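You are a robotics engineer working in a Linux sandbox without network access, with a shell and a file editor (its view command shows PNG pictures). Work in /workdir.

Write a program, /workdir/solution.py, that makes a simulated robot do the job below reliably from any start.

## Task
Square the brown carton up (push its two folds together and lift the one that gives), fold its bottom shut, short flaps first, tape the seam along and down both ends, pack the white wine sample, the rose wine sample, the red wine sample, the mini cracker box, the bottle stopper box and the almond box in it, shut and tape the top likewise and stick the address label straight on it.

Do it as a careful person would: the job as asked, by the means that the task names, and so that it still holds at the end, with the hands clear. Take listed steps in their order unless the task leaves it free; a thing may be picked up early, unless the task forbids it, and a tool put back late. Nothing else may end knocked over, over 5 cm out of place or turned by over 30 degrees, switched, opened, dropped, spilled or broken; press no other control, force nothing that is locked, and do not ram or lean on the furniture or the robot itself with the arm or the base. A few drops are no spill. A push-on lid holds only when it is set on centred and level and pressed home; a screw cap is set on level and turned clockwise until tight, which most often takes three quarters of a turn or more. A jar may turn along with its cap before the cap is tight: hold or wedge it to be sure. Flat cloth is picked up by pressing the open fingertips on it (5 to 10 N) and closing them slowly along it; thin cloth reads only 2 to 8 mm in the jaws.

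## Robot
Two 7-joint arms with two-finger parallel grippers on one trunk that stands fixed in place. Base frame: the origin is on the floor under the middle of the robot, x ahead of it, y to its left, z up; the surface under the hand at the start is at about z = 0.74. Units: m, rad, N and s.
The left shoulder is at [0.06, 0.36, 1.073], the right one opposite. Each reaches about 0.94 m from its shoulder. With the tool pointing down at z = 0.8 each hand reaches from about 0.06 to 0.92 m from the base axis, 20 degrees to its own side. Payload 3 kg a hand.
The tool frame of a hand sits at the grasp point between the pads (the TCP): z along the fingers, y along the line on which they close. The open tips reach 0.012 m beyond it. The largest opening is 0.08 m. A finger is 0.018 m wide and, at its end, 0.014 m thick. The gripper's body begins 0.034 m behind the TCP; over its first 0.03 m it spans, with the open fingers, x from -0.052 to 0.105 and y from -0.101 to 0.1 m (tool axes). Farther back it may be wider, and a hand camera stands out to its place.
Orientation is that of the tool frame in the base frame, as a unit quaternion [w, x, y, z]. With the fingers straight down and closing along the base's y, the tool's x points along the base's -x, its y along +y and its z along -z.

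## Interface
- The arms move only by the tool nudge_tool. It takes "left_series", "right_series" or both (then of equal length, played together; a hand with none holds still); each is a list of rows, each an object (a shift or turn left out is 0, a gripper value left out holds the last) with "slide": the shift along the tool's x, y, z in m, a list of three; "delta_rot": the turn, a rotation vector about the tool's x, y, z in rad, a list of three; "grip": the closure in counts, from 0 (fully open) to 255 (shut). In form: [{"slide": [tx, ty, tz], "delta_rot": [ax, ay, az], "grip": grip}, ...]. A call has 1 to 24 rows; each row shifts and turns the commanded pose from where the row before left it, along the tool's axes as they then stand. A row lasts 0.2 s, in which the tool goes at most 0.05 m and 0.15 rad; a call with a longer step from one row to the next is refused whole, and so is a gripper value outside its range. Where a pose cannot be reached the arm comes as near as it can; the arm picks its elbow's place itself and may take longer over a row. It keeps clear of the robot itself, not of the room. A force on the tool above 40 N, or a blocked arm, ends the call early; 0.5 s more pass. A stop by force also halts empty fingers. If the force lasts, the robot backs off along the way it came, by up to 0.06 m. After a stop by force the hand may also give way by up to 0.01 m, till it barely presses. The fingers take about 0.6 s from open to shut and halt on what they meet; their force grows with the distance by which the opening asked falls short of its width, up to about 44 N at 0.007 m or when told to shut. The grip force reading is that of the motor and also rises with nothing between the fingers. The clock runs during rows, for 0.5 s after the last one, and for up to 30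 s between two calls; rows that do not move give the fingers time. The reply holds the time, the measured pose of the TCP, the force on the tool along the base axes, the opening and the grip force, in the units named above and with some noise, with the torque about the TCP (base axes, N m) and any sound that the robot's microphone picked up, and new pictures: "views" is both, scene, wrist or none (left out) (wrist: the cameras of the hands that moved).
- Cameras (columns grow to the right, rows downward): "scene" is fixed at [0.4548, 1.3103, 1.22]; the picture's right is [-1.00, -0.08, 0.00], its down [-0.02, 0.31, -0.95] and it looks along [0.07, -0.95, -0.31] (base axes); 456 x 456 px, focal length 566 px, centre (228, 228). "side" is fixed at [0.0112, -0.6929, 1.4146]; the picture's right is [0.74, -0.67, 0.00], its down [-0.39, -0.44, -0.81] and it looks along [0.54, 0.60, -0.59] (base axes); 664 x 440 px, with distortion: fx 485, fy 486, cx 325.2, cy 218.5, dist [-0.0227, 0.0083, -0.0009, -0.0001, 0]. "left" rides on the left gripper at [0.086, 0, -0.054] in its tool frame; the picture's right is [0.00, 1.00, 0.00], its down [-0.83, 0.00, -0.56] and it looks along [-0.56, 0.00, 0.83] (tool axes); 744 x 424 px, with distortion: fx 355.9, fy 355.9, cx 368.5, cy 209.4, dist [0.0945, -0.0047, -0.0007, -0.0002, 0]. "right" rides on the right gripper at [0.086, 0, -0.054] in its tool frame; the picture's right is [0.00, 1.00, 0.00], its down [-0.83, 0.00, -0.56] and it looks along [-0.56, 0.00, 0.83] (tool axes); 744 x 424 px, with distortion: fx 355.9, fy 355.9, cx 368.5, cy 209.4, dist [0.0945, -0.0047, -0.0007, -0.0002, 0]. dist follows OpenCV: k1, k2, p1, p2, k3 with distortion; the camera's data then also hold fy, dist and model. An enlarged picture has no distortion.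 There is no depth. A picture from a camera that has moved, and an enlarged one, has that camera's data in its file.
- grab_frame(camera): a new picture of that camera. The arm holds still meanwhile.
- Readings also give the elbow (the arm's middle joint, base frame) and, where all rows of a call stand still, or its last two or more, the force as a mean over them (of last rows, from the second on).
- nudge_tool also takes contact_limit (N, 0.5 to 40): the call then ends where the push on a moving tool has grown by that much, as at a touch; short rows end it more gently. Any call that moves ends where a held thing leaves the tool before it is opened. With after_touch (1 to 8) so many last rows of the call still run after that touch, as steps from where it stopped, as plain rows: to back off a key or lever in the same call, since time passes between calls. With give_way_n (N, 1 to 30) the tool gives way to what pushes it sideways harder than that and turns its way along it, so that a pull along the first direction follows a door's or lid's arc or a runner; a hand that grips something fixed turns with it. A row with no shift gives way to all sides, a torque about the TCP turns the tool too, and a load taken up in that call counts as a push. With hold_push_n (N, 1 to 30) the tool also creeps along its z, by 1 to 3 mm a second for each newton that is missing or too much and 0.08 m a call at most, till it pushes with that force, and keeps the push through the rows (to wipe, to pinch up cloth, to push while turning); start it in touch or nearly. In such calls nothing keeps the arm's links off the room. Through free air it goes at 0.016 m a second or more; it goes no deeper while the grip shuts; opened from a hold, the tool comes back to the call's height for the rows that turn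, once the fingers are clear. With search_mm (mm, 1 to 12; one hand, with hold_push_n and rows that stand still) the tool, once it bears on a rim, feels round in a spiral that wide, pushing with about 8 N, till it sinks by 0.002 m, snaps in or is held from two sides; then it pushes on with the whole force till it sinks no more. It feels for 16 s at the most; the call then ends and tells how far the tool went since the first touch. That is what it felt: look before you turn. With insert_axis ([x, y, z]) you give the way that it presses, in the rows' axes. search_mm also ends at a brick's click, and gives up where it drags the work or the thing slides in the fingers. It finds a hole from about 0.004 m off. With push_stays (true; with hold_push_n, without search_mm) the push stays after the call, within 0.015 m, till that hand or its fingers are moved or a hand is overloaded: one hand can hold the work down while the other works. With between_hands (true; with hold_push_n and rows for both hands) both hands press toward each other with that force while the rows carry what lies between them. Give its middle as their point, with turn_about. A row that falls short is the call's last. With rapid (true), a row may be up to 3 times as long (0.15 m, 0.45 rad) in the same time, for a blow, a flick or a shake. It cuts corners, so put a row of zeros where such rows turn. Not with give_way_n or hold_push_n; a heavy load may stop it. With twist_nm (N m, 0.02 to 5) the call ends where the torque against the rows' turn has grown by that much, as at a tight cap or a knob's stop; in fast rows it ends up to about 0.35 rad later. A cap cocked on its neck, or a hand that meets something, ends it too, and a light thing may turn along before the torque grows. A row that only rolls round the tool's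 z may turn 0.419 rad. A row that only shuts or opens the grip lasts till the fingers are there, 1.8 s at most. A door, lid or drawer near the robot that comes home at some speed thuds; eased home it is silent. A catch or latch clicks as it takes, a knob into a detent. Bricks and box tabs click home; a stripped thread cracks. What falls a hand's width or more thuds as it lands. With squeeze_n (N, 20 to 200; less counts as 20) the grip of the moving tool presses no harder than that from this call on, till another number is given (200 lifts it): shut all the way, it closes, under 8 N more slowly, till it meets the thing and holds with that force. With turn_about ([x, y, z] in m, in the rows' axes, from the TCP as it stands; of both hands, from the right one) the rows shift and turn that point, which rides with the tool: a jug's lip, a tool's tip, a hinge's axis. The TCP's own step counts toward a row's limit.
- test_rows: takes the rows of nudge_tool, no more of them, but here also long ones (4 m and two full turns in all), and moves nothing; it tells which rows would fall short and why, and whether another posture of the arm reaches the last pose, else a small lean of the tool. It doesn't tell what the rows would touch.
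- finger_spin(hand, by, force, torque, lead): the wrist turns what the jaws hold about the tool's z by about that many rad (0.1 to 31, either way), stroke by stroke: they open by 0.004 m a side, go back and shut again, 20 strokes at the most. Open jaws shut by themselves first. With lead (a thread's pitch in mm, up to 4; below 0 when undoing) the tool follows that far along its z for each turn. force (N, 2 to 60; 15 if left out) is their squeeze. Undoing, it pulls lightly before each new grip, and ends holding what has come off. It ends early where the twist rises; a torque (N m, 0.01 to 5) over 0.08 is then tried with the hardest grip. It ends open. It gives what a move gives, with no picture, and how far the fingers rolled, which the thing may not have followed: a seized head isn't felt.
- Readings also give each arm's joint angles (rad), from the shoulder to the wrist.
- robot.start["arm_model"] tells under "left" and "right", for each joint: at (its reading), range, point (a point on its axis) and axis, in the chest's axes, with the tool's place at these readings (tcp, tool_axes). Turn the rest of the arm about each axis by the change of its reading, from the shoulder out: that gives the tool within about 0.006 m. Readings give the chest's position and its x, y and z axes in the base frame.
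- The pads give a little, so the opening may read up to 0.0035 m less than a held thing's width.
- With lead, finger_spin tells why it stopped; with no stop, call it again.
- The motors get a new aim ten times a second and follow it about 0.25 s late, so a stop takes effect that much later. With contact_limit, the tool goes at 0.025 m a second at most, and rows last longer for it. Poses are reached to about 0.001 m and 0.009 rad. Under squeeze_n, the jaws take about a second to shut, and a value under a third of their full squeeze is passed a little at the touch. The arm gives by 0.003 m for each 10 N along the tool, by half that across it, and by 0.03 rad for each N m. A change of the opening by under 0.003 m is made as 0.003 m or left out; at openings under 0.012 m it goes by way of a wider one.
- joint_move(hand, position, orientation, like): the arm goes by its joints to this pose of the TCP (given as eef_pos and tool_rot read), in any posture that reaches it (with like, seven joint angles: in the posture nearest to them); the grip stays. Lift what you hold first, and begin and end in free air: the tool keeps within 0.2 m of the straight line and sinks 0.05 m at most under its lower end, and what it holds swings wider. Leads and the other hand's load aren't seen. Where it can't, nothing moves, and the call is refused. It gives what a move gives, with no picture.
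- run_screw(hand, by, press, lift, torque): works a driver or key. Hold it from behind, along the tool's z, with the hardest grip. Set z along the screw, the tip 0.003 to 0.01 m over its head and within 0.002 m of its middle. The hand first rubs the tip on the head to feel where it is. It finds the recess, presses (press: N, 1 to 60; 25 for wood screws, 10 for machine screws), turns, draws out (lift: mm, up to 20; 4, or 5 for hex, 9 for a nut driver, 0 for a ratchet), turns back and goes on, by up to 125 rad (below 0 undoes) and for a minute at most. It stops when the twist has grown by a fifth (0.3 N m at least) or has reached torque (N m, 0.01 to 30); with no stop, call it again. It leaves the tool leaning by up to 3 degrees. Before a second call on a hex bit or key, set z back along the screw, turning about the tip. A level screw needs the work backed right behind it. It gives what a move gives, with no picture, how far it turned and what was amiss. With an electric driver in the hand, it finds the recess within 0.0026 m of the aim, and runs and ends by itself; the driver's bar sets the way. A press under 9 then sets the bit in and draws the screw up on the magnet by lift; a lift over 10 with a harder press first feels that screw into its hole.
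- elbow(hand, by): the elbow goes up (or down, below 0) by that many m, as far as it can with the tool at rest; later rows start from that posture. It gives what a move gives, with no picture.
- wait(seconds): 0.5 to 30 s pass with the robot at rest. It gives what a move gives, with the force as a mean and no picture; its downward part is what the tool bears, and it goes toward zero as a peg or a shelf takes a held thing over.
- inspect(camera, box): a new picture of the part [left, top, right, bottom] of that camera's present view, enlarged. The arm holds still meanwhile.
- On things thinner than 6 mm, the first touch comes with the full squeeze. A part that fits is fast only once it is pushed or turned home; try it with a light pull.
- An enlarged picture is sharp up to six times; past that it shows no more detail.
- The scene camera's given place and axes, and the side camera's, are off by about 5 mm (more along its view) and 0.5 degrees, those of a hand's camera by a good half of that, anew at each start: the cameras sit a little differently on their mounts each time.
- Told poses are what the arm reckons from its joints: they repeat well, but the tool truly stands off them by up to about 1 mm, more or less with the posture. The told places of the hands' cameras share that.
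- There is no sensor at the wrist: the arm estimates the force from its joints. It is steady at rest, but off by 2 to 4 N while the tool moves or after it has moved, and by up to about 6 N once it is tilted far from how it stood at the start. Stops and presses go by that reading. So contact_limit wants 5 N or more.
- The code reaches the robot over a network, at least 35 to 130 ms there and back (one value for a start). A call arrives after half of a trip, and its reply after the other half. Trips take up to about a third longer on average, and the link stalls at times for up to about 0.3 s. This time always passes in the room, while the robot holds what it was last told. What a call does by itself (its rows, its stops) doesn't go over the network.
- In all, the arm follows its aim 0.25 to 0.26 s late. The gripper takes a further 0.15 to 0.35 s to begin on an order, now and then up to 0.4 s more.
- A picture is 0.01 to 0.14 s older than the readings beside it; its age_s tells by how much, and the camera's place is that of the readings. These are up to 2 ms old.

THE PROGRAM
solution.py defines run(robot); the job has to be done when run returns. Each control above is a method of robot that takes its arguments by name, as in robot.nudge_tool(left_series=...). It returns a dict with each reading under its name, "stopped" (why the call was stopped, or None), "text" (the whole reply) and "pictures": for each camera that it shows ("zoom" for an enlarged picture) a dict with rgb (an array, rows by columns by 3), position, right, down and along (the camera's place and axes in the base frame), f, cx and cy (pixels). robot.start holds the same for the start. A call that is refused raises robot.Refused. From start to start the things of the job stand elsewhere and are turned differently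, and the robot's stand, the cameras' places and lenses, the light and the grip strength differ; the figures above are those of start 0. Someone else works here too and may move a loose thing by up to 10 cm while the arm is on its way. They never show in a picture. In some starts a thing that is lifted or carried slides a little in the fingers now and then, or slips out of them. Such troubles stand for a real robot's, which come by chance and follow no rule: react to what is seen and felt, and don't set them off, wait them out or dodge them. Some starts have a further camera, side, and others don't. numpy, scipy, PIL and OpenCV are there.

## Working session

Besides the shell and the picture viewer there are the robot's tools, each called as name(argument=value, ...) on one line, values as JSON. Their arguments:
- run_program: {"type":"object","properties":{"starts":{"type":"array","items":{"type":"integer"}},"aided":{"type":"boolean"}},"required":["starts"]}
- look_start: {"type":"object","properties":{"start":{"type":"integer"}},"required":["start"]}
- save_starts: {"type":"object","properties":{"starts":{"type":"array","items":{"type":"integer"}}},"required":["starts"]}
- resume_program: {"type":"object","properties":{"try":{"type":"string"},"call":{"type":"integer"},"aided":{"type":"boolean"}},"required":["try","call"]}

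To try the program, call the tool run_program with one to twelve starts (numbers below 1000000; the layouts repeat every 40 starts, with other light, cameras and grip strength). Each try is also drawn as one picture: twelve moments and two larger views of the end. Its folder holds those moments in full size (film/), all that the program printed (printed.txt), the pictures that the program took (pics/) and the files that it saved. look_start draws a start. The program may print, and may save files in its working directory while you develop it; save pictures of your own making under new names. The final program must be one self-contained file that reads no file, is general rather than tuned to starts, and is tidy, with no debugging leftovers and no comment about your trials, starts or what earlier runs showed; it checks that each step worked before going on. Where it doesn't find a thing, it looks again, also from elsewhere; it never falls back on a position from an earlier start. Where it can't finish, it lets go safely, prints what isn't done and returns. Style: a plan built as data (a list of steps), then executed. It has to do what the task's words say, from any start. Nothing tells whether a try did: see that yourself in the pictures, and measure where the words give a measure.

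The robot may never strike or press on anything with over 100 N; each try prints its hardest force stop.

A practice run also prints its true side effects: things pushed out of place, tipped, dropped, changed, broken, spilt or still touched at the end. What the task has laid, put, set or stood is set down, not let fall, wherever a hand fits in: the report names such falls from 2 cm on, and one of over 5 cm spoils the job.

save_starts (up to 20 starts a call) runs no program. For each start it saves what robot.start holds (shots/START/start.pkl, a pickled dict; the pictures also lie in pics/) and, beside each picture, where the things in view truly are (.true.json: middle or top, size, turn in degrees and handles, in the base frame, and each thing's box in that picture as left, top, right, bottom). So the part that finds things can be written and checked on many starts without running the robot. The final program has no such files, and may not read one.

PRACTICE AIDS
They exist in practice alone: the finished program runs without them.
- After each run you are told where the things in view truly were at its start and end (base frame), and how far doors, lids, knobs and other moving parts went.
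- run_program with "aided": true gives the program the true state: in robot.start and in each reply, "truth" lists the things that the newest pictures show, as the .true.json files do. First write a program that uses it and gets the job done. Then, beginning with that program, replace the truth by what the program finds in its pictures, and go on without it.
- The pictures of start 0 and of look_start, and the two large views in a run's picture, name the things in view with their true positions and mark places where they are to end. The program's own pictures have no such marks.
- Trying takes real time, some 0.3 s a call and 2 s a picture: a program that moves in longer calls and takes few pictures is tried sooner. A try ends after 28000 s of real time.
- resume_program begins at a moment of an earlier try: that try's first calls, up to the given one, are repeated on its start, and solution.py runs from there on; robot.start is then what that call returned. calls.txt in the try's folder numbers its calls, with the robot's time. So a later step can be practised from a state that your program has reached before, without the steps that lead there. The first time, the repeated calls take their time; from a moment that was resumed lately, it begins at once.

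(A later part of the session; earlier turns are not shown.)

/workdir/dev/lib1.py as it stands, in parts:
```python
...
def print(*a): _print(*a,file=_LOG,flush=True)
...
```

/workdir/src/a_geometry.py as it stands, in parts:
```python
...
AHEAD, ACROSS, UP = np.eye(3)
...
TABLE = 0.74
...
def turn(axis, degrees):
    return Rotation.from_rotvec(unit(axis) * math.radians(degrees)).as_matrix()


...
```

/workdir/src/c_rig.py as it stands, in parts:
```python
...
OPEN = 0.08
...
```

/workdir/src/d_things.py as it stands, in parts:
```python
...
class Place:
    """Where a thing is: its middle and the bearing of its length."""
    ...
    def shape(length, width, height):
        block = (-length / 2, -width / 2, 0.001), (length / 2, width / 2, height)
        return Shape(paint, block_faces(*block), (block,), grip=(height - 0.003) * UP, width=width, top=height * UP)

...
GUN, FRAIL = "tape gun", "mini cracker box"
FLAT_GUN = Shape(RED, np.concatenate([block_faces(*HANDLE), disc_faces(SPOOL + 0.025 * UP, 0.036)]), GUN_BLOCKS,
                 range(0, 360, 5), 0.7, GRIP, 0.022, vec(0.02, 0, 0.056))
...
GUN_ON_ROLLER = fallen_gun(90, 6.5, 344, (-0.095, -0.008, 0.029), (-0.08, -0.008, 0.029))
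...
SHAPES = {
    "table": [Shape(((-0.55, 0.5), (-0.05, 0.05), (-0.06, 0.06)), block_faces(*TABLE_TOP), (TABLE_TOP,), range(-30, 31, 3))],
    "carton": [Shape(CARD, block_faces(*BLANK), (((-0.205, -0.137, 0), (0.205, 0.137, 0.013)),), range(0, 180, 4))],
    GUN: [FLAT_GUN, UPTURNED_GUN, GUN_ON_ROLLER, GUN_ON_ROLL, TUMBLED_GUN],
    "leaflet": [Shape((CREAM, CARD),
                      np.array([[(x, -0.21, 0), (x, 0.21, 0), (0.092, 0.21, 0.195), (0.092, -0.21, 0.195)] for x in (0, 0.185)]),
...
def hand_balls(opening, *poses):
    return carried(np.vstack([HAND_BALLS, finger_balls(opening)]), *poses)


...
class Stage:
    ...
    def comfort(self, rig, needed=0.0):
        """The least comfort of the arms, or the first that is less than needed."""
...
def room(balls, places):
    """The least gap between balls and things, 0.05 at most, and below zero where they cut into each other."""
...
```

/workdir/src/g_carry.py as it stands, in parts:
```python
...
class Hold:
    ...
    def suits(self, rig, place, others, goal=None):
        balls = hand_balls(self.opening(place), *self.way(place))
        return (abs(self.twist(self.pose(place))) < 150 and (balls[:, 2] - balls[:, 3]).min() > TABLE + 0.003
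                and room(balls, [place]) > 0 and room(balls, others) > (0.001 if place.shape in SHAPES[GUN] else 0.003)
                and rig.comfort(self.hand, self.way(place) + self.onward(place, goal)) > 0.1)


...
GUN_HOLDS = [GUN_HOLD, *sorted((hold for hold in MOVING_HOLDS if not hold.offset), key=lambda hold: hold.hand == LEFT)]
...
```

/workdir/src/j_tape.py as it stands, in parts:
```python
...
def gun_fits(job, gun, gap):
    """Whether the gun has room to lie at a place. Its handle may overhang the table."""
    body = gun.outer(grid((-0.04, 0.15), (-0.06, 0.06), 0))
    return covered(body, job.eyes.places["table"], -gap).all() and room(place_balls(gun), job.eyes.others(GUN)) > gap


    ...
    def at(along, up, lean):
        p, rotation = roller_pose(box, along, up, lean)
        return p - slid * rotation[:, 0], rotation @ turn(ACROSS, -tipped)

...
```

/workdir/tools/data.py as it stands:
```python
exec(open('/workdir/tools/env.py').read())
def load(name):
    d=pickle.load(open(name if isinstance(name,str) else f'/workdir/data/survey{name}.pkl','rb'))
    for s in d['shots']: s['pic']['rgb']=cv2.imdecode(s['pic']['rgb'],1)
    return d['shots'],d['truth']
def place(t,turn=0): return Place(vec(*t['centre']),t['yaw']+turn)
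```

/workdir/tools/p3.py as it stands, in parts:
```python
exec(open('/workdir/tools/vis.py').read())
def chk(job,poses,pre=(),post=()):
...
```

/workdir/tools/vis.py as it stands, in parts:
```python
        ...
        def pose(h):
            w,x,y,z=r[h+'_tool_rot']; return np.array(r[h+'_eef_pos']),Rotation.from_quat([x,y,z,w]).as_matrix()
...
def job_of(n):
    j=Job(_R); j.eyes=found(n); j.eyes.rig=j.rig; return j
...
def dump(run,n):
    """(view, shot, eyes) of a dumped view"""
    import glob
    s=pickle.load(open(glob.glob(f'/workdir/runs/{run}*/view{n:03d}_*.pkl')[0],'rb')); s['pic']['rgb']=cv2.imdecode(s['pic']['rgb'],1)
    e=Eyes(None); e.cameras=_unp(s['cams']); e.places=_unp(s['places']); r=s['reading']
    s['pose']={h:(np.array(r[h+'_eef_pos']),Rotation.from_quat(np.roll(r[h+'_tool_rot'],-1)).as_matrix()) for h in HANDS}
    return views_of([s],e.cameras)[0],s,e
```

```bash
cd /workdir; cat src/m_layout.py src/x_plan.py src/y_run.py src/z_dev.py; cat dev/x_edge.py
```

```text
# ---------------------------------------------------------------- making room

def boxing_stage(spot):
    """All that is done to the standing box."""
    boxes = [box_at(spot.middle, spot.yaw, hinges) for hinges in (BOTTOM_UP, UPRIGHT)]
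    stages = [*map(taping_stage, boxes), *map(folding_stage, boxes), turning_stage(boxes[0]), laying_stage(boxes[1])]
    return Stage([way for stage in stages for way in stage.ways], [load for stage in stages for load in stage.loads])


def box_work(job):
    return boxing_stage(job.spot)


def on_table(job, place, margin):
    return covered(place_balls(place)[:, :3], job.eyes.places["table"], -margin).all()


def best_place(job, places, stage_at, cost):
    """The place for a stage that best weighs the arms' comfort against what is in the way and a further cost."""
    balls = stage_at(Place(TABLE * UP, 0, places[0].shape)).balls()
    costs = [job.crowding(carried(balls, (at_height(place.middle, 0), place.axes))) + cost(place) for place in places]
    best, least = None, 3.0
    for index in np.argsort(costs):
        needed = 0.25 - (least - costs[index]) / 2
        if needed > 0.24:
            break
        comfort = stage_at(places[index]).comfort(job.rig, max(needed, 0.03))
        if comfort > max(needed, 0.03):
            best, least = places[index], costs[index] + 2 * max(0, 0.25 - comfort)
    log('    best', best and (best.middle[:2], best.yaw), '%.2f' % least)  # dev
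    if not best:
        raise Trouble("there is no room to work in")
    return best


def choose_places(job):
    """Chooses where the box will stand and where the flat carton is squared up."""
    blank, gun = job.eyes.places["carton"], job.eyes.places[GUN]
    fetching = hand_balls(0.05, *GUN_HOLD.way(gun))
    spots = [box_at(p, p[2], BOTTOM_UP) for p in grid(np.arange(0.47, 0.62, 0.02), np.arange(-0.1, 0.27, 0.02), range(-15, 16, 5))]
    job.spot = best_place(job, [spot for spot in spots if on_table(job, spot, 0.005)], boxing_stage,
                          lambda spot: abs(spot.middle[0] - 0.53) + 0.3 * abs(spot.middle[1] - 0.11) + 0.002 * abs(spot.yaw)
                          + 0.3 * (room(fetching, [spot]) < 0))
    flats = [Place(at_height(p, TABLE), p[2], blank.shape)
             for p in grid(np.arange(0.5, 0.67, 0.02), np.arange(-0.1, 0.17, 0.02), range(-110, -59, 10))]
    job.flat = best_place(job, [flat for flat in flats if on_table(job, flat, 0.01)], squaring_stage,
                          lambda flat: 0.2 * np.linalg.norm(flat.middle - blank.middle) + 0.5 * abs(flat.middle[0] - 0.58)
                          + 0.3 * abs(flat.middle[1] - 0.02) + 0.001 * abs(flat.yaw + 90))


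def busy_room(stage):
    """Balls for the room that a stage takes near the table."""
    balls = stage.balls()
    return balls[balls[:, 2] - balls[:, 3] < TABLE + 0.12]


def packable(job, place, others, holds=PACKING_HOLDS):
    return any(hold.suits(job.rig, place, others, packing_goal(job.spot)) for hold in holds)


def item_parking(job, name, hold, busy):
    """The nearest place that is out of the way and good for packing from; the right hand just passes an item on."""
    now, others = job.eyes.places[name], job.eyes.others(name)
    box = [box_at(job.spot.middle, job.spot.yaw, UPRIGHT)] * (hold.hand == LEFT)
    places = [Place(at_height(p, TABLE), p[2], now.shape)
              for p in grid(np.arange(0.34, 0.85, 0.025), np.arange(-0.2, 0.75, 0.025), range(0, 360, 45))
              if all(0.36 < stretch(hand, p) < 0.78 for hand in (LEFT, hold.hand))]
    twist = hold.twist(hold.pose(now))
    places.sort(key=lambda place: math.dist(place.middle, now.middle) + 0.0005 * abs(hold.twist(hold.pose(place)) - twist))
    return next((place for gap in (0.035, 0.015) for place in places
                 if on_table(job, place, 0.025) and room(place_balls(place), others) > gap
                 and (hold.hand == RIGHT or room(busy, [place]) > 0.015)
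                 and packable(job, place, others + box, PACKING_HOLDS[:2])
                 and hold.level.suits(job.rig, place, others, hold.pose(now))), None)


def gun_parking(job, busy, hold=GUN_HOLD):
    """The gun's own place, or the nearest to it that is out of the way."""
    home, now, others = job.gun_home, job.eyes.places[GUN], job.eyes.others(GUN)
    places = [Place(at_height(p, TABLE), p[2], FLAT_GUN)
              for p in grid(np.arange(0.38, 0.87, 0.02), np.arange(-0.7, -0.05, 0.02), range(-105, 106, 15))]
    places.sort(key=lambda place: np.linalg.norm(place.middle - home.middle) + 0.002 * abs(place.yaw))
    return next((place for place, gap in [(home, 0.003), *product(places, [0.012])]
                 if gun_fits(job, place, gap) and room(busy, [place]) > gap + 0.004
                 and room(hand_balls(0.05, GUN_HOLD.pose(place)), others) > gap - 0.003 and gun_suits(job, place, job.spot)
                 and (hold is GUN_HOLD or hold.level.suits(job.rig, place, others, hold.pose(now)))), None)


def move_thing(job, name, busy):
    """Sets a thing down where it is out of the way and easy to take. Tells whether there was a way to try that."""
    hold = first_hold(job, name, GUN_HOLDS if name == GUN else MOVING_HOLDS)
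    place = hold and (gun_parking(job, busy, hold) if name == GUN else item_parking(job, name, hold, busy))
    if place and take(job, name, [hold], hold.level.pose(place)):
        put_at(job, replace(place, shape=job.eyes.places[name].shape))
    return bool(place)


def clear_items(job, busy, names):
    """Moves those of some items that are in the way, or hard to take for packing, and any that hem them in."""
    places, box = job.eyes.places, box_at(job.spot.middle, job.spot.yaw, UPRIGHT)
    for _ in range(16):
        awkward = [name for name in names
                   if room(busy, [places[name]]) < 0.006 or not packable(job, places[name], job.eyes.others(name) + [box])]
        log('    awkward', awkward)  # dev
        if not awkward:
            return
        beside = [item.name for item in ITEMS if item.name in places and item.name not in awkward
                  and room(place_balls(places[item.name]), [places[name] for name in awkward]) < 0.03]
        if not (any(move_thing(job, name, busy) for name in awkward + beside)
                or any(drag_thing(job, name) for name in sorted(awkward + beside, key=FRAIL.__eq__))):
            break
    raise Trouble(f"the {awkward[0]} cannot be got at")


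def make_room(job):
    """Moves the gun and the items out of the way of the work, and to where they can be taken later."""
    choose_places(job)
    dragging = list(map(place_balls, drag_way(job.box, job.flat, job.crowding)))
    squaring, boxing = squaring_stage(job.flat), boxing_stage(job.spot)
    coming = Stage(squaring.ways + boxing.ways, dragging + squaring.loads + boxing.loads)
    clear_items(job, busy_room(coming), [item.name for item in ITEMS])
    put_gun_away(job, lambda job: coming)


# ---------------------------------------------------------------- the plan

class Job:
    """The robot and what is known of the work so far."""

    def __init__(self, robot):
        self.rig = Rig(robot)
        self.eyes = Eyes(self.rig)
        self.flat = self.spot = self.tube = self.gun_home = self.held = self.gripped = self.pinch = None
        self.squeezed = self.on_end = False

    @property
    def box(self):
        return self.eyes.places["carton"]

    def crowding(self, balls):
        """What it costs to take up some room: little for an item in the way, more for the gun, most for what must stay."""
        weights = {"leaflet": 3, "label": 3, GUN: 0.3, "table": 0, "carton": 0}
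        return sum(weight * (gap < 0.008) * (1 + 10 * (0.008 - gap)) for name, place in self.eyes.places.items()
                   if (weight := weights.get(name, 0.015)) for gap in [room(balls, [place])])


def look_round(job):
    missing = job.eyes.learn(job.eyes.survey())
    for name, place in job.eyes.places.items(): compare(name, place, 0.003)  # dev
    for name in missing:
        job.eyes.locate(name)
    job.gun_home = job.eyes.places[GUN]


def put_back(job):
    """Sets down what a hand holds where it was taken; if the arm sticks on the way, it goes round by its joints."""
    rig, (name, hold) = job.rig, job.held
    try:
        if rig.aim[hold.hand][1][2, 0] > 0.5:
            carry(job, ready_pose(job.spot))
        put_at(job, job.eyes.places[name])
    except Trouble:
        if rig.holds(hold.hand):
            rig.rise(hold.hand, FREE)
            rig.swing(hold.hand, *hold.way(job.eyes.places[name]))
        raise


def clear_hands(job):
    """Takes the hands off the work and rests them. What they hold is put back, what they lost is looked for."""
    rig, (name, hold) = job.rig, job.held or (None, None)
    empty = [hand for hand in HANDS if not (hold and hand == hold.hand and rig.holds(hand))]
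    lost = hold and hold.hand in empty
    if lost:
        job.eyes.places[name] = replace(job.eyes.places[name], middle=at_height(rig.pose(hold.hand)[0], TABLE))
    with suppress(Trouble):
        rig.follow({hand: [moved(rig.pose(hand), -0.03 * rig.pose(hand)[1][:, 2])] for hand in empty}, pace=0.01)
    for hand in sorted(empty, key=lambda hand: -rig.pose(hand)[0][2]):
        with suppress(Trouble):
            rig.rise(hand, FREE)
        rig.swing(hand, REST[hand])
    if lost:
        with suppress(Unseen):
            job.eyes.locate(name)
        job.held = None
    elif hold:
        put_back(job)
        rig.rest(*HANDS)


@dataclass(frozen=True)
class Step:
    """A step of the plan. Each looks at the state of the work first and checks its result, so it can be tried again."""
    name: str
    action: object
    arguments: tuple = ()
    attempts: int = 4
    needed: bool = True


PLAN = [
    Step("look round", look_round),
    Step("make room", make_room, attempts=7),
    Step("square the carton up", square_up),
    Step("stand the carton bottom up", stand_up),
    Step("fold the bottom shut", fold_flaps),
    Step("tape the bottom", tape_seam, (box_work,), attempts=9),
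    Step("lay the tape gun aside", put_gun_away, (box_work,), attempts=6),
    Step("turn the box over", turn_over, attempts=2),
    *(Step(f"pack the {item.name}", pack, (item,)) for item in ITEMS),
    Step("fold the top shut", fold_flaps),
    Step("tape the top", tape_seam, (label_work,), attempts=9),
    Step("put the tape gun back", put_gun_away, (label_work,), needed=False),
    Step("stick the label on", stick_label),
    Step("press the label down", press_label, attempts=2),
    Step("take the hands clear", clear_hands),
]


def carry_out(job, step):
    """Tells whether a step worked within its attempts."""
    mishaps = Trouble, job.rig.robot.Refused
    for _ in range(step.attempts):
        try:
            if job.held:
                clear_hands(job)
            step.action(job, *step.arguments)
            return True
        except mishaps as mishap:
            print(f"{step.name}: {mishap}")
            trouble(job)  # dev
            with suppress(*mishaps):
                clear_hands(job)
    return False


def run(robot):
    job, undone = Job(robot), list(PLAN)
    for step in PLAN:
        if carry_out(job, step):
            undone.remove(step)
        elif step.needed:
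            break
    print("Not done: " + "; ".join(step.name for step in undone) if undone else "The parcel is packed, taped and labelled.")

import sys, pickle, base64, traceback, time
np.set_printoptions(precision=4, suppress=True, linewidth=200)
_LOG = open('log.txt', 'w'); TRUTH = {}; ROBOT = None
def log(*a): print(*a, file=_LOG, flush=True)
def note(r):
    tr = r.get('truth'); new = {}
    if tr:
        for t in (tr['things'] if isinstance(tr, dict) else tr): new[t['name']] = t
    TRUTH.update(new); return new
def peek(cam, show=True):
    new = note(ROBOT.grab_frame(camera=cam)); c = new.get('brown carton', {})
    if show: log('   PEEK', cam, c.get('centre'), c.get('yaw'), c.get('tilt'), ' '.join('%s=%.0f' % (''.join(w[0] for w in n.split()[2:]), t['now']) for n, t in sorted(new.items()) if 'now' in t and abs(t['now']) > 0.6 and 'left wall' not in n and 'back wall' not in n))
def zoom(cam, P, half):
    c = CAMS[cam] if cam in CAMS else ROBOT.grab_frame(camera=cam)['pictures'][cam]
    if cam in ('scene', 'side'): CAMS[cam] = c
    d = np.asarray(P) - c['position']; z = d @ c['along']
    u = c['cx'] + c['f'] * (d @ c['right']) / z; v = c['cy'] + c['f'] * (d @ c['down']) / z; h = half * c['f'] / z
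    H, W = c['rgb'].shape[:2]
    note(ROBOT.inspect(camera=cam, box=[int(max(0, u - h * W / H)), int(max(0, v - h)), int(min(W, u + h * W / H)), int(min(H, v + h))]))
CAMS = {}
_call = Rig.call
def _logged(self, control, **a):
    aim = dict(self.aim); s = _call(self, control, **a); r = self.reading
    heard = [x for x in r['text'].split('\n') if 'heard' in x]
    for h in HANDS:
        if h + '_series' in a or a.get('hand') == h or np.linalg.norm(self.force(h)) > 7:
            p, R = self.pose(h); e = apart((p, R), aim[h])[1]; F = self.force(h); jm = control == 'joint_move' and a['hand'] == h
            loud = jm or s or heard or np.linalg.norm(F) > 7 or e > 0.025 or np.linalg.norm(p - aim[h][0]) > 0.004
            log('%s%.1f' % (' ' if loud else '.', r['clock']), h[0], np.round(p, 3), *(('jm', np.round(self.joints(h), 2)) if jm else ('e', np.round((p - aim[h][0]) * 1000).astype(int), '%.2f' % e, 'F', np.round(F).astype(int), 'w%.3f' % self.width(h), np.round(self.joints(h), 2) if e > 0.05 else '')), (s or '')[:70].replace('stopped in ', ''), *[x[:60] for x in heard])
    return s
Rig.call = _logged
_N = [0]; STEP = ['']
def keep(eyes, hand, r):
    new = note(r); pic = dict(r['pictures'][hand]); pic['rgb'] = cv2.imencode('.png', pic['rgb'])[1]; _N[0] += 1
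    pickle.dump(dict(hand=hand, tag=STEP[0], pic=pic, truth=dict(TRUTH), cams=_pack(eyes.cameras), places=_pack(eyes.places), reading={k: v for k, v in eyes.rig.reading.items() if k.startswith(('left', 'right', 'clock'))}), open('view%03d_%s_%s.pkl' % (_N[0], STEP[0], hand[0]), 'wb'))
def compare(name, place, least=0):
    try:
        per = 180; extra = ''
        if name == 'box':
            end = 'bottom' if place.middle[2] > 0.88 else 'top'
            P = [vec(*TRUTH['brown carton %s %s flap' % (s, end)]['pivot']) for s in ('front', 'back')]
            t = Place((P[0] + P[1]) / 2, bearing(TRUTH['brown carton front %s flap' % end]['axis']))
            extra = ' '.join('%s%.0f' % (s[0], TRUTH['brown carton %s %s flap' % (s, end)]['now']) for s in ('left', 'right', 'front', 'back')) + ' w%.0f z%.3f' % (TRUTH['brown carton right wall']['now'], t.middle[2])
        else:
            q = TRUTH[{'carton': 'brown carton', 'tube': 'brown carton', GUN: 'red tape gun', 'label': 'address label', 'leaflet': 'carton leaflet'}.get(name, name)]
            t = Place(vec(*q['centre']), q['yaw']); extra = ('tilt %d' % q['tilt'] if q['tilt'] else '') + (' shape%d' % SHAPES[name].index(place.shape) if place.shape in SHAPES.get(name, [0])[1:] else '')
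            if name == 'carton': t.middle = t.at(0.085); per = 360
            if name == 'tube': a = TRUTH['brown carton right wall']['now']; t.middle = t.at(0.17 * cos(a)); extra = 'angle %.0f' % a
            if name == 'leaflet': t.middle = t.at(0, -0.092)
            if name in ('label', 'leaflet'): t.yaw += 90
        d = (place.middle - t.middle)[:2]
        if np.linalg.norm(d) >= least: log('    CMP', name, np.round(place.middle[:2], 3), '%.0f' % place.yaw, 'err', np.round(d * 1000).astype(int), '%.1f' % wrap(place.yaw - t.yaw, per), extra)
    except KeyError: pass
def packed(item):
    box = JOB.box; out = []
    for i in ITEMS[:ITEMS.index(item) + 1]:
        if t := TRUTH.get(i.name): c = box.inner(vec(*t['centre'])); out.append('%s %d,%d,%d y%d t%d' % (i.name[:3], c[0] * 1000, c[1] * 1000, t['centre'][2] * 1000 - 740, wrap(t['yaw'] - box.yaw - 90, 180), t['tilt']))
    log('    IN', ' | '.join(out))
def true_seat(p, R):
    t = TRUTH.get('red tape gun')
    return np.round((R.T @ (vec(*t['centre']) - p) - IN_HAND @ (vec(0, 0, .029) - GRIP)) * 1000) if t else ''
def tape_pictures(box):
    if ZOOMS:
        zoom('scene', box.at(0, 0, -0.02), 0.17)
def label_report(box):
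    if t := TRUTH.get('address label'): log('    LABEL', np.round(box.inner(vec(*t['centre'])) * 1000), 'yaw %.1f tilt %s' % (wrap(t['yaw'] + 90 - box.yaw, 180), t['tilt']))
_suppress = suppress
class suppress(_suppress):
    def __exit__(self, t, e, tb):
        if e: log('SUPPRESSED', str(e)[:90], ' '.join(f.name for f in traceback.extract_tb(tb)))
        return super().__exit__(t, e, tb)
ZOOMS = True; _T = [0]
def trouble(job):
    log('TROUBLE %s @%s' % (str(sys.exc_info()[1])[:110], ' '.join(f.name + ':%d' % f.lineno for f in traceback.extract_tb(sys.exc_info()[2])[1:])))
    _T[0] += 1; _save(job, 't%d' % _T[0])
    if _T[0] > 11: raise KeyboardInterrupt
def _pack(o):
    if isinstance(o, Place): return {'__place': (o.middle, o.yaw, next(((n, i) for n, L in SHAPES.items() for i, s in enumerate(L) if s is o.shape), o.shape and 'box'))}
    if isinstance(o, Camera): return {'__cam': (o.error, o.table)}
    if isinstance(o, tuple) and len(o) == 2 and isinstance(o[1], Hold): return {'__held': (o[0], vars(o[1]))}
    if isinstance(o, dict): return {k: _pack(v) for k, v in o.items()}
    return o
def _unpack(o):
    if not isinstance(o, dict): return o
    if '__cam' in o: return Camera(*o['__cam'])
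    if '__held' in o: h = Hold(**o['__held'][1]); return o['__held'][0], GUN_HOLD if h == GUN_HOLD else h
    if '__seat' in o: return None
    if '__place' in o:
        m, y, s = o['__place']; return box_at(m, y, m[2]) if s == 'box' else Place(m, y, s and SHAPES[s[0]][s[1]])
    return {k: _unpack(v) for k, v in o.items()}
def _save(job, name):
    pickle.dump({'job': _pack({k: v for k, v in vars(job).items() if k not in ('rig', 'eyes')}), 'eyes': _pack({k: v for k, v in vars(job.eyes).items() if k != 'rig'}), 'aim': job.rig.aim, 'truth': TRUTH, 'clock': ROBOT.wait(seconds=0.5)['clock']}, open('state_%s.pkl' % name, 'wb'))
NAMES = 'look room square stand fold tape gun flip pack0 pack1 pack2 pack3 pack4 pack5 fold2 tape2 gun2 label press clear'.split()
def run(robot):
    global ROBOT, JOB
    ROBOT = robot; note(robot.start); JOB = job = Job(robot); first = 0; assert len(NAMES) == len(PLAN)
    CAMS.update({k: v for k, v in robot.start.get('pictures', {}).items() if k in ('scene', 'side')})
    if STATE:
        st = pickle.loads(base64.b64decode(STATE)); first = NAMES.index(FIRST)
        vars(job).update(_unpack(st['job'])); vars(job.eyes).update(_unpack(st['eyes'])); job.rig.aim = {h: st['aim'][h] if apart(st['aim'][h], job.rig.pose(h))[0] < 0.012 else job.rig.pose(h) for h in HANDS}; TRUTH.update(st['truth'])
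        job.gun_home = job.gun_home or job.eyes.places.get(GUN)
        with suppress(Exception): CAMS['side'] = ROBOT.grab_frame(camera='side')['pictures']['side']
    try:
        if EXP:
            job.rig.aim = {h: job.rig.pose(h) for h in HANDS}
            if not exp(job): return
        if STATE and AFTER_TROUBLE: clear_hands(job)
        for name, step in list(zip(NAMES, PLAN))[first:]:
            _save(job, name); STEP[0] = name
            if name == LAST: break
            log('==', name, '%.0f' % job.rig.reading['clock'], time.strftime('%H:%M'))
            if not carry_out(job, step) and step.needed: log('GAVE UP'); break
        else: _save(job, 'end'); log('DONE')
    except KeyboardInterrupt: log('TOO MANY')
    except Exception: log('CRASH', traceback.format_exc()[-700:])

def exp(job):
    rig = job.rig
    clear_hands(job); job.eyes.locate("rose wine sample"); carry_out(job, PLAN[1])
    for lean in (58, -62):
        log('== EDGE', lean)
        b = Place(vec(0.62, -0.2, TABLE), 0)
        rot = aimed(ACROSS, UP * cos(lean) - AHEAD * sin(lean))
        gun = job.eyes.places[GUN]
        goal = (at_height(gun.outer(GRIP), TABLE + 0.128), rot)
        take(job, GUN, [GUN_HOLD], goal)
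        up = (at_height(goal[0], 1.0), aimed(ACROSS, UP))
        carry(job, *GUN_HOLD.onward(job.eyes.places[GUN], up))
        rig.swing(RIGHT, moved(goal, 0.15 * UP), goal)
        with suppress(Trouble): rig.move(RIGHT, moved(goal, 0.02 * UP), pace=0.02); rig.move(RIGHT, goal, pace=0.002, touch=6)
        job.held = None; rig.grip({RIGHT: OPEN}); rig.shift(RIGHT, -0.06 * ACROSS, pace=0.004); rig.shift(RIGHT, 0.2 * UP)
        clear_hands(job); job.eyes.locate(GUN)
        carry_out(job, PLAN[6])
    return True
```

```bash
cd /workdir; cat tools/vis.py | head -70; cat tools/sum.sh tools/g.sh; ls runs/074_start12 | head -60 | tr '\n' ' '
```

```text
exec(open('/workdir/tools/data.py').read())
import time
LOG=[]
def log(*a): LOG.append(a)
def views_of(shots,cams):
    out=[]
    for s in shots:
        v=View(cams[s['hand']],s['pic']); r=s['reading']; h=s['hand']
        def pose(h):
            w,x,y,z=r[h+'_tool_rot']; return np.array(r[h+'_eef_pos']),Rotation.from_quat([x,y,z,w]).as_matrix()
        o=OTHER[h]; arm=ARM[o].balls(np.array(r[o+'_joint angles'])[None])[0,:7]
        v.hide(np.vstack([carried(finger_balls(r[h+'_grip_width']),pose(h)),hand_balls(r[o+'_grip_width'],pose(o)),np.insert(arm,3,.07,1)])); out.append(v)
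    return out
def draw(v,guesses,reach=None,k=1):
    im=cv2.resize((v.picture['rgb']*(.6+.4*v.clear[...,None])).astype(np.uint8),None,fx=k,fy=k,interpolation=cv2.INTER_CUBIC)
    for g in guesses:
        F=g.faces(g.values); e,p,o=v.outline(F)
        for q in v.pixels(v.position+p): cv2.circle(im,np.int32((q+.5)*k).tolist(),1,(0,255,255),-1)
        if reach:
            e,r,s=v.borders(F,g.paint,reach)
            for q,w in zip(v.pixels(v.position+r@v.axes.T),s):
                if w>.3: cv2.circle(im,np.int32((q+.5)*k).tolist(),1,(255,0,255),-1)
    return im
def sheet(ims,cols,w=None):
    if w: ims=[cv2.resize(i,(w,w*i.shape[0]//i.shape[1]),interpolation=cv2.INTER_AREA) for i in ims]
    H=max(i.shape[0] for i in ims); W=max(i.shape[1] for i in ims); ims=[np.pad(i,((0,H-i.shape[0]),(0,W-i.shape[1]),(0,0))) for i in ims]
    while len(ims)%cols: ims.append(ims[0]*0)
    cv2.imwrite('/workdir/view/a.png',np.vstack([np.hstack(ims[i:i+cols]) for i in range(0,len(ims),cols)])[...,::-1])
def true_places(truth):
    T={}
    for n,t in truth.items():
        if 'yaw' not in t or 'centre' not in t: continue
        p=Place(at_height(t['centre'],TABLE),t['yaw'])
        if n=='brown carton': T['carton']=Place(p.at(.085),p.yaw)
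        elif n=='red tape gun': T['tape gun']=p
        elif n=='address label': T['label']=Place(p.middle,p.yaw+90)
        elif n=='carton leaflet': T['leaflet']=Place(p.at(0,-.092),p.yaw+90)
        elif n in SHAPES: T[n]=p
    for n,p in T.items(): p.shape=SHAPES[n][0]
    return T
def found(n):
    P,C=pickle.load(open(f'/workdir/data/found{n}.pkl','rb')); e=Eyes(None)
    e.places={k:Place(m,y,SHAPES[k][0]) for k,(m,y) in P.items()}; e.cameras={h:Camera(*c) for h,c in C.items()}; return e
def plot(places,title='',extra=(),balls=None,k=260):
    im=np.full((int(1.0*k),int(1.6*k),3),255,np.uint8); f=lambda p:np.int32(np.c_[(0.8-p[:,1])*k,(1.2-p[:,0])*k])
    for x in (0.3,0.6,0.9): cv2.polylines(im,[f(np.array([[x,-1],[x,1]]))],False,(225,225,225))
    for y in (-.6,-.3,0,.3,.6): cv2.polylines(im,[f(np.array([[0,y],[2,y]]))],False,(225,225,225))
    for n,p in list(places.items())+list(extra):
        for b in p.shape.blocks: cv2.polylines(im,[f(p.outer(block_faces(*b)[0]))],True,{'carton':(200,100,0),'tape gun':(255,0,0),'label':(0,0,0),'table':(120,120,120),'leaflet':(150,150,150)}.get(n,(0,150,0)),1,cv2.LINE_AA)
        if n=='carton': cv2.polylines(im,[f(np.array([p.at(.2,-.13),p.at(.2,.13)]))],False,(0,0,255),2)
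    cv2.putText(im,str(title),(3,14),0,0.5,(0,0,0)); return im
class _R: start=start(0)
def job_of(n):
    j=Job(_R); j.eyes=found(n); j.eyes.rig=j.rig; return j
def _unp(o):
    if not isinstance(o, dict): return o
    if '__cam' in o: return Camera(*o['__cam'])
    if '__place' in o:
        m, y, s = o['__place']; return box_at(m, y, m[2]) if s == 'box' else Place(m, y, s and SHAPES[s[0]][s[1]])
    return {k: _unp(v) for k, v in o.items()}
def dump(run,n):
    """(view, shot, eyes) of a dumped view"""
    import glob
    s=pickle.load(open(glob.glob(f'/workdir/runs/{run}*/view{n:03d}_*.pkl')[0],'rb')); s['pic']['rgb']=cv2.imdecode(s['pic']['rgb'],1)
    e=Eyes(None); e.cameras=_unp(s['cams']); e.places=_unp(s['places']); r=s['reading']
    s['pose']={h:(np.array(r[h+'_eef_pos']),Rotation.from_quat(np.roll(r[h+'_tool_rot'],-1)).as_matrix()) for h in HANDS}
    return views_of([s],e.cameras)[0],s,e
#!/bin/sh
# sum.sh RUN: short report of each start
for d in /workdir/runs/$(printf %03d $1)_start*; do echo "=== ${d##*/}"; grep -v '^\.' $d/log.txt | grep -E 'TROUBLE|SUPPR|SLID|lag |drag |GAVE|CRASH|DONE|MANY|^    tape -?1|LABEL|REFUSED|frail|handle| r .*snap|alm [-0-9]' | sed -E 's/^ +handle ([-0-9.]+) \[ *[^ ]+ +[^ ]+ +[^ ]+ +([^ ]+).*/h\1,\2~/; s/^ ([0-9.]+) r .*heard: (.*)/\1:\2~/; s/ +frail/fr/; s/^ +lag (.*)/L\1~/; s/^(fr.*)/\1~/; s/ +/ /g' | tr '\n' '\r' | sed 's/~\r/ /g' | tr '\r' '\n' | cut -c1-${W:-260}; done
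#!/bin/sh
# g.sh RUN_START [from-regex] [n]: recovery view of a log
d=$(ls -d /workdir/runs/$(printf %03d ${1%_*})_start${1#*_})
sed -n "/${2:-.}/,\$p" $d/log.txt | grep -E 'find|CMP [^b]|CMP bot|drag|TROU|SUPP|COMF|CRASH|Error|==|awkw|(left|right) -?1 |heard|as muc|F \[[^]]*[2-9][0-9]' | sed -E 's/ +/ /g; s/find [a-z ]+//; s/the force on the tool//; s/row .*changed by.*/T/; s/ (wine sample|box)//g' | awk '/^\. -?[0-9]/{printf "%s/%s ",substr($2,2),substr($3,2); next}{print}' | cut -c1-${W:-150} | head -${3:-40}
calls.txt film film.png log.txt pics printed.txt solution.py state_t1.pkl state_t2.pkl state_t3.pkl state_t4.pkl state_t5.pkl state_t6.pkl view001__l.pkl view002__l.pkl view003__l.pkl view004__l.pkl view005__l.pkl view006__l.pkl view007__l.pkl view008__l.pkl view009__l.pkl view010__l.pkl view011__r.pkl view012__r.pkl view013__r.pkl view014__r.pkl view015__r.pkl view016__r.pkl view017__r.pkl view018__r.pkl view019__r.pkl view020__r.pkl view021__r.pkl view022__r.pkl view023__r.pkl view024__r.pkl view025__r.pkl view026__r.pkl view027__r.pkl view028__r.pkl view029__r.pkl view030__r.pkl view031__r.pkl view032__r.pkl view033__r.pkl view034__r.pkl view035__r.pkl view036__r.pkl view037__r.pkl view038__r.pkl view039__r.pkl view040__r.pkl view041__r.pkl view042__r.pkl view043__r.pkl view044__r.pkl view045__r.pkl view046__r.pkl view047__r.pkl 
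```

```bash
cd /workdir; cat > /tmp/t1.py <<'E'
exec(open('/workdir/tools/vis.py').read())
for n in (24,30,36,42):
    v,s,e=dump('074_start12',n); j=job_of(12); j.eyes=e; e.rig=j.rig
    g=e.places[GUN]; print(n,SHAPES[GUN].index(g.shape),g.middle,g.yaw, s['truth']['red tape gun']['centre'], s['truth']['red tape gun']['tilt'])
    if g.shape is not GUN_ON_ROLLER: continue
    others=e.others(GUN); side=1
    flat = Place(g.at(0, 0.06 * side), g.yaw, FLAT_GUN)
    print(' fits',gun_fits(j,flat,.005), 'grip',g.shape.grip,'top',g.shape.top)
    def tipping(pose):
        turns = [turn(g.along, -side * angle) for angle in range(0, 46, 9)]
        return [(g.middle + 0.004 * UP + rotation @ (pose[0] - g.middle), rotation @ pose[1]) for rotation in turns]
    for hold in [h for h in GUN_HOLDS if not h.roll][:8]:
        way=tipping(hold.pose(g)); b=hand_balls(OPEN,*way)
        print('  ',hold.hand,hold.end,hold.pitch,'low %.3f room %.3f comf %.2f'%((b[:,2]-b[:,3]).min()-TABLE, room(b,others), j.rig.comfort(hold.hand,way)), hold.suits(j.rig,g,others))
E
python3 /tmp/t1.py
```

```text
24 2 [ 0.686 -0.319  0.74 ] 19.224591157717143 [0.61, -0.376, 0.786] 90
 fits False grip [-0.093 -0.029  0.022] top [-0.079 -0.029  0.023]
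   right -1 0 low -0.004 room -0.015 comf 0.45 False
   right -1 0 low -0.004 room -0.015 comf 0.45 False
   right 1 0 low -0.004 room -0.015 comf 0.45 False
   right -1 15 low -0.006 room -0.017 comf 0.45 False
   right -1 -15 low -0.006 room -0.020 comf 0.45 False
   right 1 15 low -0.006 room -0.017 comf 0.45 False
   right 1 -15 low -0.006 room -0.020 comf 0.45 False
   right -1 0 low -0.004 room -0.015 comf 0.45 False
30 2 [ 0.697 -0.318  0.74 ] 18.93061570971101 [0.613, -0.377, 0.786] 90
 fits False grip [-0.093 -0.029  0.022] top [-0.079 -0.029  0.023]
   right -1 0 low -0.004 room -0.014 comf 0.45 False
   right -1 0 low -0.004 room -0.014 comf 0.45 False
   right 1 0 low -0.004 room -0.014 comf 0.45 False
   right -1 15 low -0.006 room -0.017 comf 0.45 False
   right -1 -15 low -0.006 room -0.020 comf 0.45 False
   right 1 15 low -0.006 room -0.017 comf 0.45 False
   right 1 -15 low -0.006 room -0.020 comf 0.45 False
   right -1 0 low -0.004 room -0.014 comf 0.45 False
36 2 [ 0.604 -0.35   0.74 ] 18.694121577288552 [0.707, -0.345, 0.786] 90
 fits False grip [-0.093 -0.029  0.022] top [-0.079 -0.029  0.023]
   right -1 0 low -0.004 room -0.004 comf 0.45 False
   right -1 0 low -0.004 room -0.004 comf 0.45 False
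   right 1 0 low -0.004 room -0.004 comf 0.45 False
   right -1 15 low -0.006 room -0.010 comf 0.45 False
   right -1 -15 low -0.006 room -0.002 comf 0.45 False
   right 1 15 low -0.006 room -0.010 comf 0.45 False
   right 1 -15 low -0.006 room -0.002 comf 0.45 False
   right -1 0 low -0.004 room -0.004 comf 0.45 False
42 2 [ 0.612 -0.348  0.74 ] 18.686130729575694 [0.716, -0.344, 0.786] 90
 fits False grip [-0.093 -0.029  0.022] top [-0.079 -0.029  0.023]
   right -1 0 low -0.004 room -0.007 comf 0.45 False
   right -1 0 low -0.004 room -0.007 comf 0.45 False
   right 1 0 low -0.004 room -0.007 comf 0.45 False
   right -1 15 low -0.006 room -0.012 comf 0.45 False
   right -1 -15 low -0.006 room -0.004 comf 0.45 False
   right 1 15 low -0.006 room -0.012 comf 0.45 False
   right 1 -15 low -0.006 room -0.004 comf 0.45 False
   right -1 0 low -0.004 room -0.007 comf 0.45 False
```

```bash
cd /workdir; grep -n -A7 'drag tape' runs/074_start12/log.txt | cut -c1-170 | head -44
```

```text
101:    drag tape gun right [ 0.5262 -0.4035  0.7755] [ 0.6206 -0.3706  0.7755] [-0. -0. -1.]
102-.303.0 r [ 0.72 -0.34  1.13] e [0 0 0] 0.00 F [-1  1  1] w0.000  
103- 307.3 r [ 0.526 -0.404  1.06 ] jm [-0.02 -0.23 -0.07  2.35 -0.02  1.01 -0.41] 
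104-.310.7 r [ 0.526 -0.403  0.805] e [0 1 0] 0.01 F [0 1 1] w0.000  
105- 313.8 r [ 0.526 -0.403  0.784] e [ 0  1 14] 0.01 F [-1  0  5] w0.000  row 13 (right hand): the force on the tool changed by as mu
106- 318.4 r [ 0.622 -0.37   0.784] e [ 1 -1  0] 0.00 F [-2  0  8] w0.000  
107-.319.1 r [ 0.621 -0.369  0.81 ] e [ 0  1 -4] 0.01 F [1 0 0] w0.000  
108-.321.1 r [ 0.621 -0.369  1.061] e [-1  0  1] 0.00 F [0 0 1] w0.000  
--
120:    drag tape gun right [ 0.6217 -0.3726  0.7755] [ 0.5273 -0.4055  0.7755] [-0. -0. -1.]
121-.341.8 r [ 0.692 -0.357  1.13 ] e [0 0 0] 0.00 F [ 0 -1  0] w0.000  
122- 346.2 r [ 0.622 -0.372  1.06 ] jm [ 0.2   0.05 -0.23  2.04  0.01  1.05 -0.37] 
123-.349.5 r [ 0.621 -0.373  0.805] e [0 0 0] 0.00 F [-1  0  1] w0.000  
124- 352.8 r [ 0.621 -0.373  0.784] e [-1  0 14] 0.00 F [ 0 -1  1] w0.000  row 13 (right hand): the force on the tool changed by as mu
125-.357.3 r [ 0.527 -0.406  0.782] e [ 0  0 -1] 0.01 F [2 0 6] w0.000  
126-.358.1 r [ 0.527 -0.406  0.81 ] e [ 0 -1 -2] 0.01 F [ 0 -1  0] w0.000  
127-.360.2 r [ 0.527 -0.405  1.06 ] e [0 1 0] 0.00 F [0 0 1] w0.000  
--
139:    drag tape gun right [ 0.5372 -0.4018  0.7755] [ 0.6321 -0.3701  0.7755] [-0. -0. -1.]
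140-.380.6 r [ 0.719 -0.325  1.13 ] e [0 0 0] 0.00 F [ 0 -1  1] w0.000  
141- 384.9 r [ 0.537 -0.402  1.06 ] jm [-0.08 -0.19 -0.01  2.32 -0.01  1.01 -0.4 ] 
142-.388.2 r [ 0.536 -0.4    0.806] e [-1  2  0] 0.01 F [ 1 -1  0] w0.000  
143- 391.5 r [ 0.537 -0.401  0.784] e [ 0  1 14] 0.00 F [0 0 1] w0.000  row 14 (right hand): the force on the tool changed by as mu
144- 396.1 r [ 0.632 -0.37   0.784] e [0 0 0] 0.00 F [-3  0  8] w0.000  
145- 396.8 r [ 0.632 -0.37   0.81 ] e [ 0  0 -4] 0.00 F [-1  0  0] w0.000  
146-.398.8 r [ 0.632 -0.37   1.061] e [1 0 1] 0.00 F [0 0 0] w0.000  
--
158:    drag tape gun right [ 0.6319 -0.3706  0.7755] [ 0.5374 -0.4031  0.7755] [-0. -0. -1.]
159-.419.3 r [ 0.702 -0.356  1.131] e [ 0  0 -1] 0.00 F [0 0 0] w0.000  
160- 423.8 r [ 0.632 -0.371  1.06 ] jm [ 0.17  0.08 -0.19  2.    0.02  1.06 -0.36] 
161-.427.1 r [ 0.632 -0.371  0.807] e [0 0 1] 0.01 F [ 0 -1  1] w0.000  
162- 430.3 r [ 0.632 -0.371  0.784] e [ 0 -1 14] 0.01 F [-1  0  2] w0.000  row 13 (right hand): the force on the tool changed by as mu
163-.434.9 r [ 0.538 -0.403  0.784] e [1 1 0] 0.00 F [2 1 6] w0.000  
164-.435.7 r [ 0.537 -0.403  0.811] e [-1  0 -3] 0.00 F [0 0 0] w0.000  
165-.437.7 r [ 0.537 -0.403  1.059] e [ 0  0 -1] 0.00 F [0 0 0] w0.000  
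--
177:    drag tape gun right [ 0.5393 -0.4024  0.7755] [ 0.634  -0.3704  0.7755] [-0. -0. -1.]
178-.458.4 r [ 0.719 -0.325  1.13 ] e [0 0 0] 0.01 F [ 0 -1  1] w0.000  
179- 462.6 r [ 0.539 -0.402  1.06 ] jm [-0.08 -0.18 -0.01  2.31  0.    1.02 -0.42] 
180-.466.0 r [ 0.539 -0.403  0.804] e [ 0 -1 -1] 0.01 F [-1 -1  1] w0.000  
181- 469.2 r [ 0.539 -0.403  0.784] e [ 0 -1 14] 0.01 F [ 0 -1  1] w0.000  row 13 (right hand): the force on the tool changed by as mu
182- 473.7 r [ 0.634 -0.372  0.784] e [ 0 -1  0] 0.00 F [-2 -1  7] w0.000  
183- 474.5 r [ 0.634 -0.372  0.81 ] e [-1  0 -4] 0.00 F [ 0 -1 -2] w0.000  
184-.476.4 r [ 0.633 -0.37   1.061] e [-1  1  1] 0.00 F [0 0 0] w0.000  
```

```bash
cd /workdir; grep -n -B4 'TROUBLE' runs/074_start12/log.txt | cut -c1-190 | head -36; grep -n -B0 -A3 '40' runs/074_start12/printed.txt | head -8 | cut -c1-400
```

```text
254-.612.9 r [ 0.719 -0.323  1.13 ] e [0 0 0] 0.00 F [ 0 -1  1] w0.000  
255- 617.2 r [ 0.55 -0.4   1.06] jm [-0.13 -0.15  0.04  2.28  0.01  1.02 -0.41] 
256-.620.5 r [ 0.55  -0.4    0.806] e [0 0 0] 0.00 F [1 1 0] w0.000  
257- 623.5 r [ 0.55  -0.4    0.784] e [ 0  0 14] 0.00 F [ 1 -1  1] w0.003  row 13 (right hand): the force on the tool passed its limit
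258:TROUBLE stopped in row 13 (right hand): the force on the tool passed its limit at 40 N (the readings are from after th @put_gun_away:1665 drag_thing:1262 move:318 follow:288
--
341-.782.6 r [ 0.72  -0.327  1.13 ] e [0 0 0] 0.00 F [-1 -1  1] w0.000  
342- 786.8 r [ 0.568 -0.399  1.06 ] jm [-0.11 -0.1   0.03  2.21  0.    1.03 -0.39] 
343-.790.2 r [ 0.568 -0.398  0.806] e [1 1 0] 0.01 F [1 0 1] w0.000  
344- 793.2 r [ 0.567 -0.398  0.784] e [-1  1 14] 0.00 F [-1  0  6] w0.010  row 13 (right hand): the force on the tool passed its limit
345:TROUBLE stopped in row 13 (right hand): the force on the tool passed its limit at 40 N (the readings are from after th @put_gun_away:1665 drag_thing:1262 move:318 follow:288
--
518-.   find tape gun 0.39 0.26 578 [  0.7033  -0.3991 197.8172]
519-.   find tape gun 0.55 0.77 864 [ 0.7428 -0.3198 18.0186]
520-.   find tape gun 0.53 0.70 854 [ 0.7591 -0.3742 16.4943]
521-    CMP tape gun [ 0.743 -0.32 ] 18 err [-7 27] 0.0 tilt 90 shape2
522:TROUBLE the tape gun cannot be got at @put_gun_away:1667
--
694-.   find tape gun 0.33 0.27 593 [  0.6383  -0.3541 198.2744]
695-.   find tape gun 0.51 0.76 755 [ 0.6786 -0.2789 15.4495]
696-.   find tape gun 0.50 0.73 753 [ 0.6933 -0.3353 15.1888]
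697-    CMP tape gun [ 0.679 -0.279] 15 err [-7 28] -0.6 tilt 90 shape2
698:TROUBLE the tape gun cannot be got at @put_gun_away:1667
--
870-.   find tape gun 0.40 0.24 605 [  0.5683  -0.3872 192.5043]
871-.   find tape gun 0.51 0.66 728 [ 0.6135 -0.3099 14.012 ]
872-.   find tape gun 0.50 0.63 749 [ 0.6263 -0.3651 12.9212]
873-    CMP tape gun [ 0.613 -0.31 ] 14 err [-8 28] 0.0 tilt 90 shape2
874:TROUBLE the tape gun cannot be got at @put_gun_away:1667
--
1046-.   find tape gun 0.38 0.27 578 [  0.689   -0.3618 193.7328]
1047-.   find tape gun 0.55 0.76 786 [ 0.7252 -0.2874 14.3048]
1048-.   find tape gun 0.54 0.71 789 [ 0.7377 -0.3426 12.7266]
1049-    CMP tape gun [ 0.725 -0.287] 14 err [-5 28] 0.3 tilt 90 shape2
1050:TROUBLE the tape gun cannot be got at @put_gun_away:1667
1:lay the tape gun aside: stopped in row 13 (right hand): the force on the tool passed its limit at 40 N (the readings are from after the stop); the commanded pose is now the measured one
2:lay the tape gun aside: stopped in row 13 (right hand): the force on the tool passed its limit at 40 N (the readings are from after the stop); the commanded pose is now the measured one
3-lay the tape gun aside: the tape gun cannot be got at
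4-lay the tape gun aside: the tape gun cannot be got at
5-lay the tape gun aside: the tape gun cannot be got at
```

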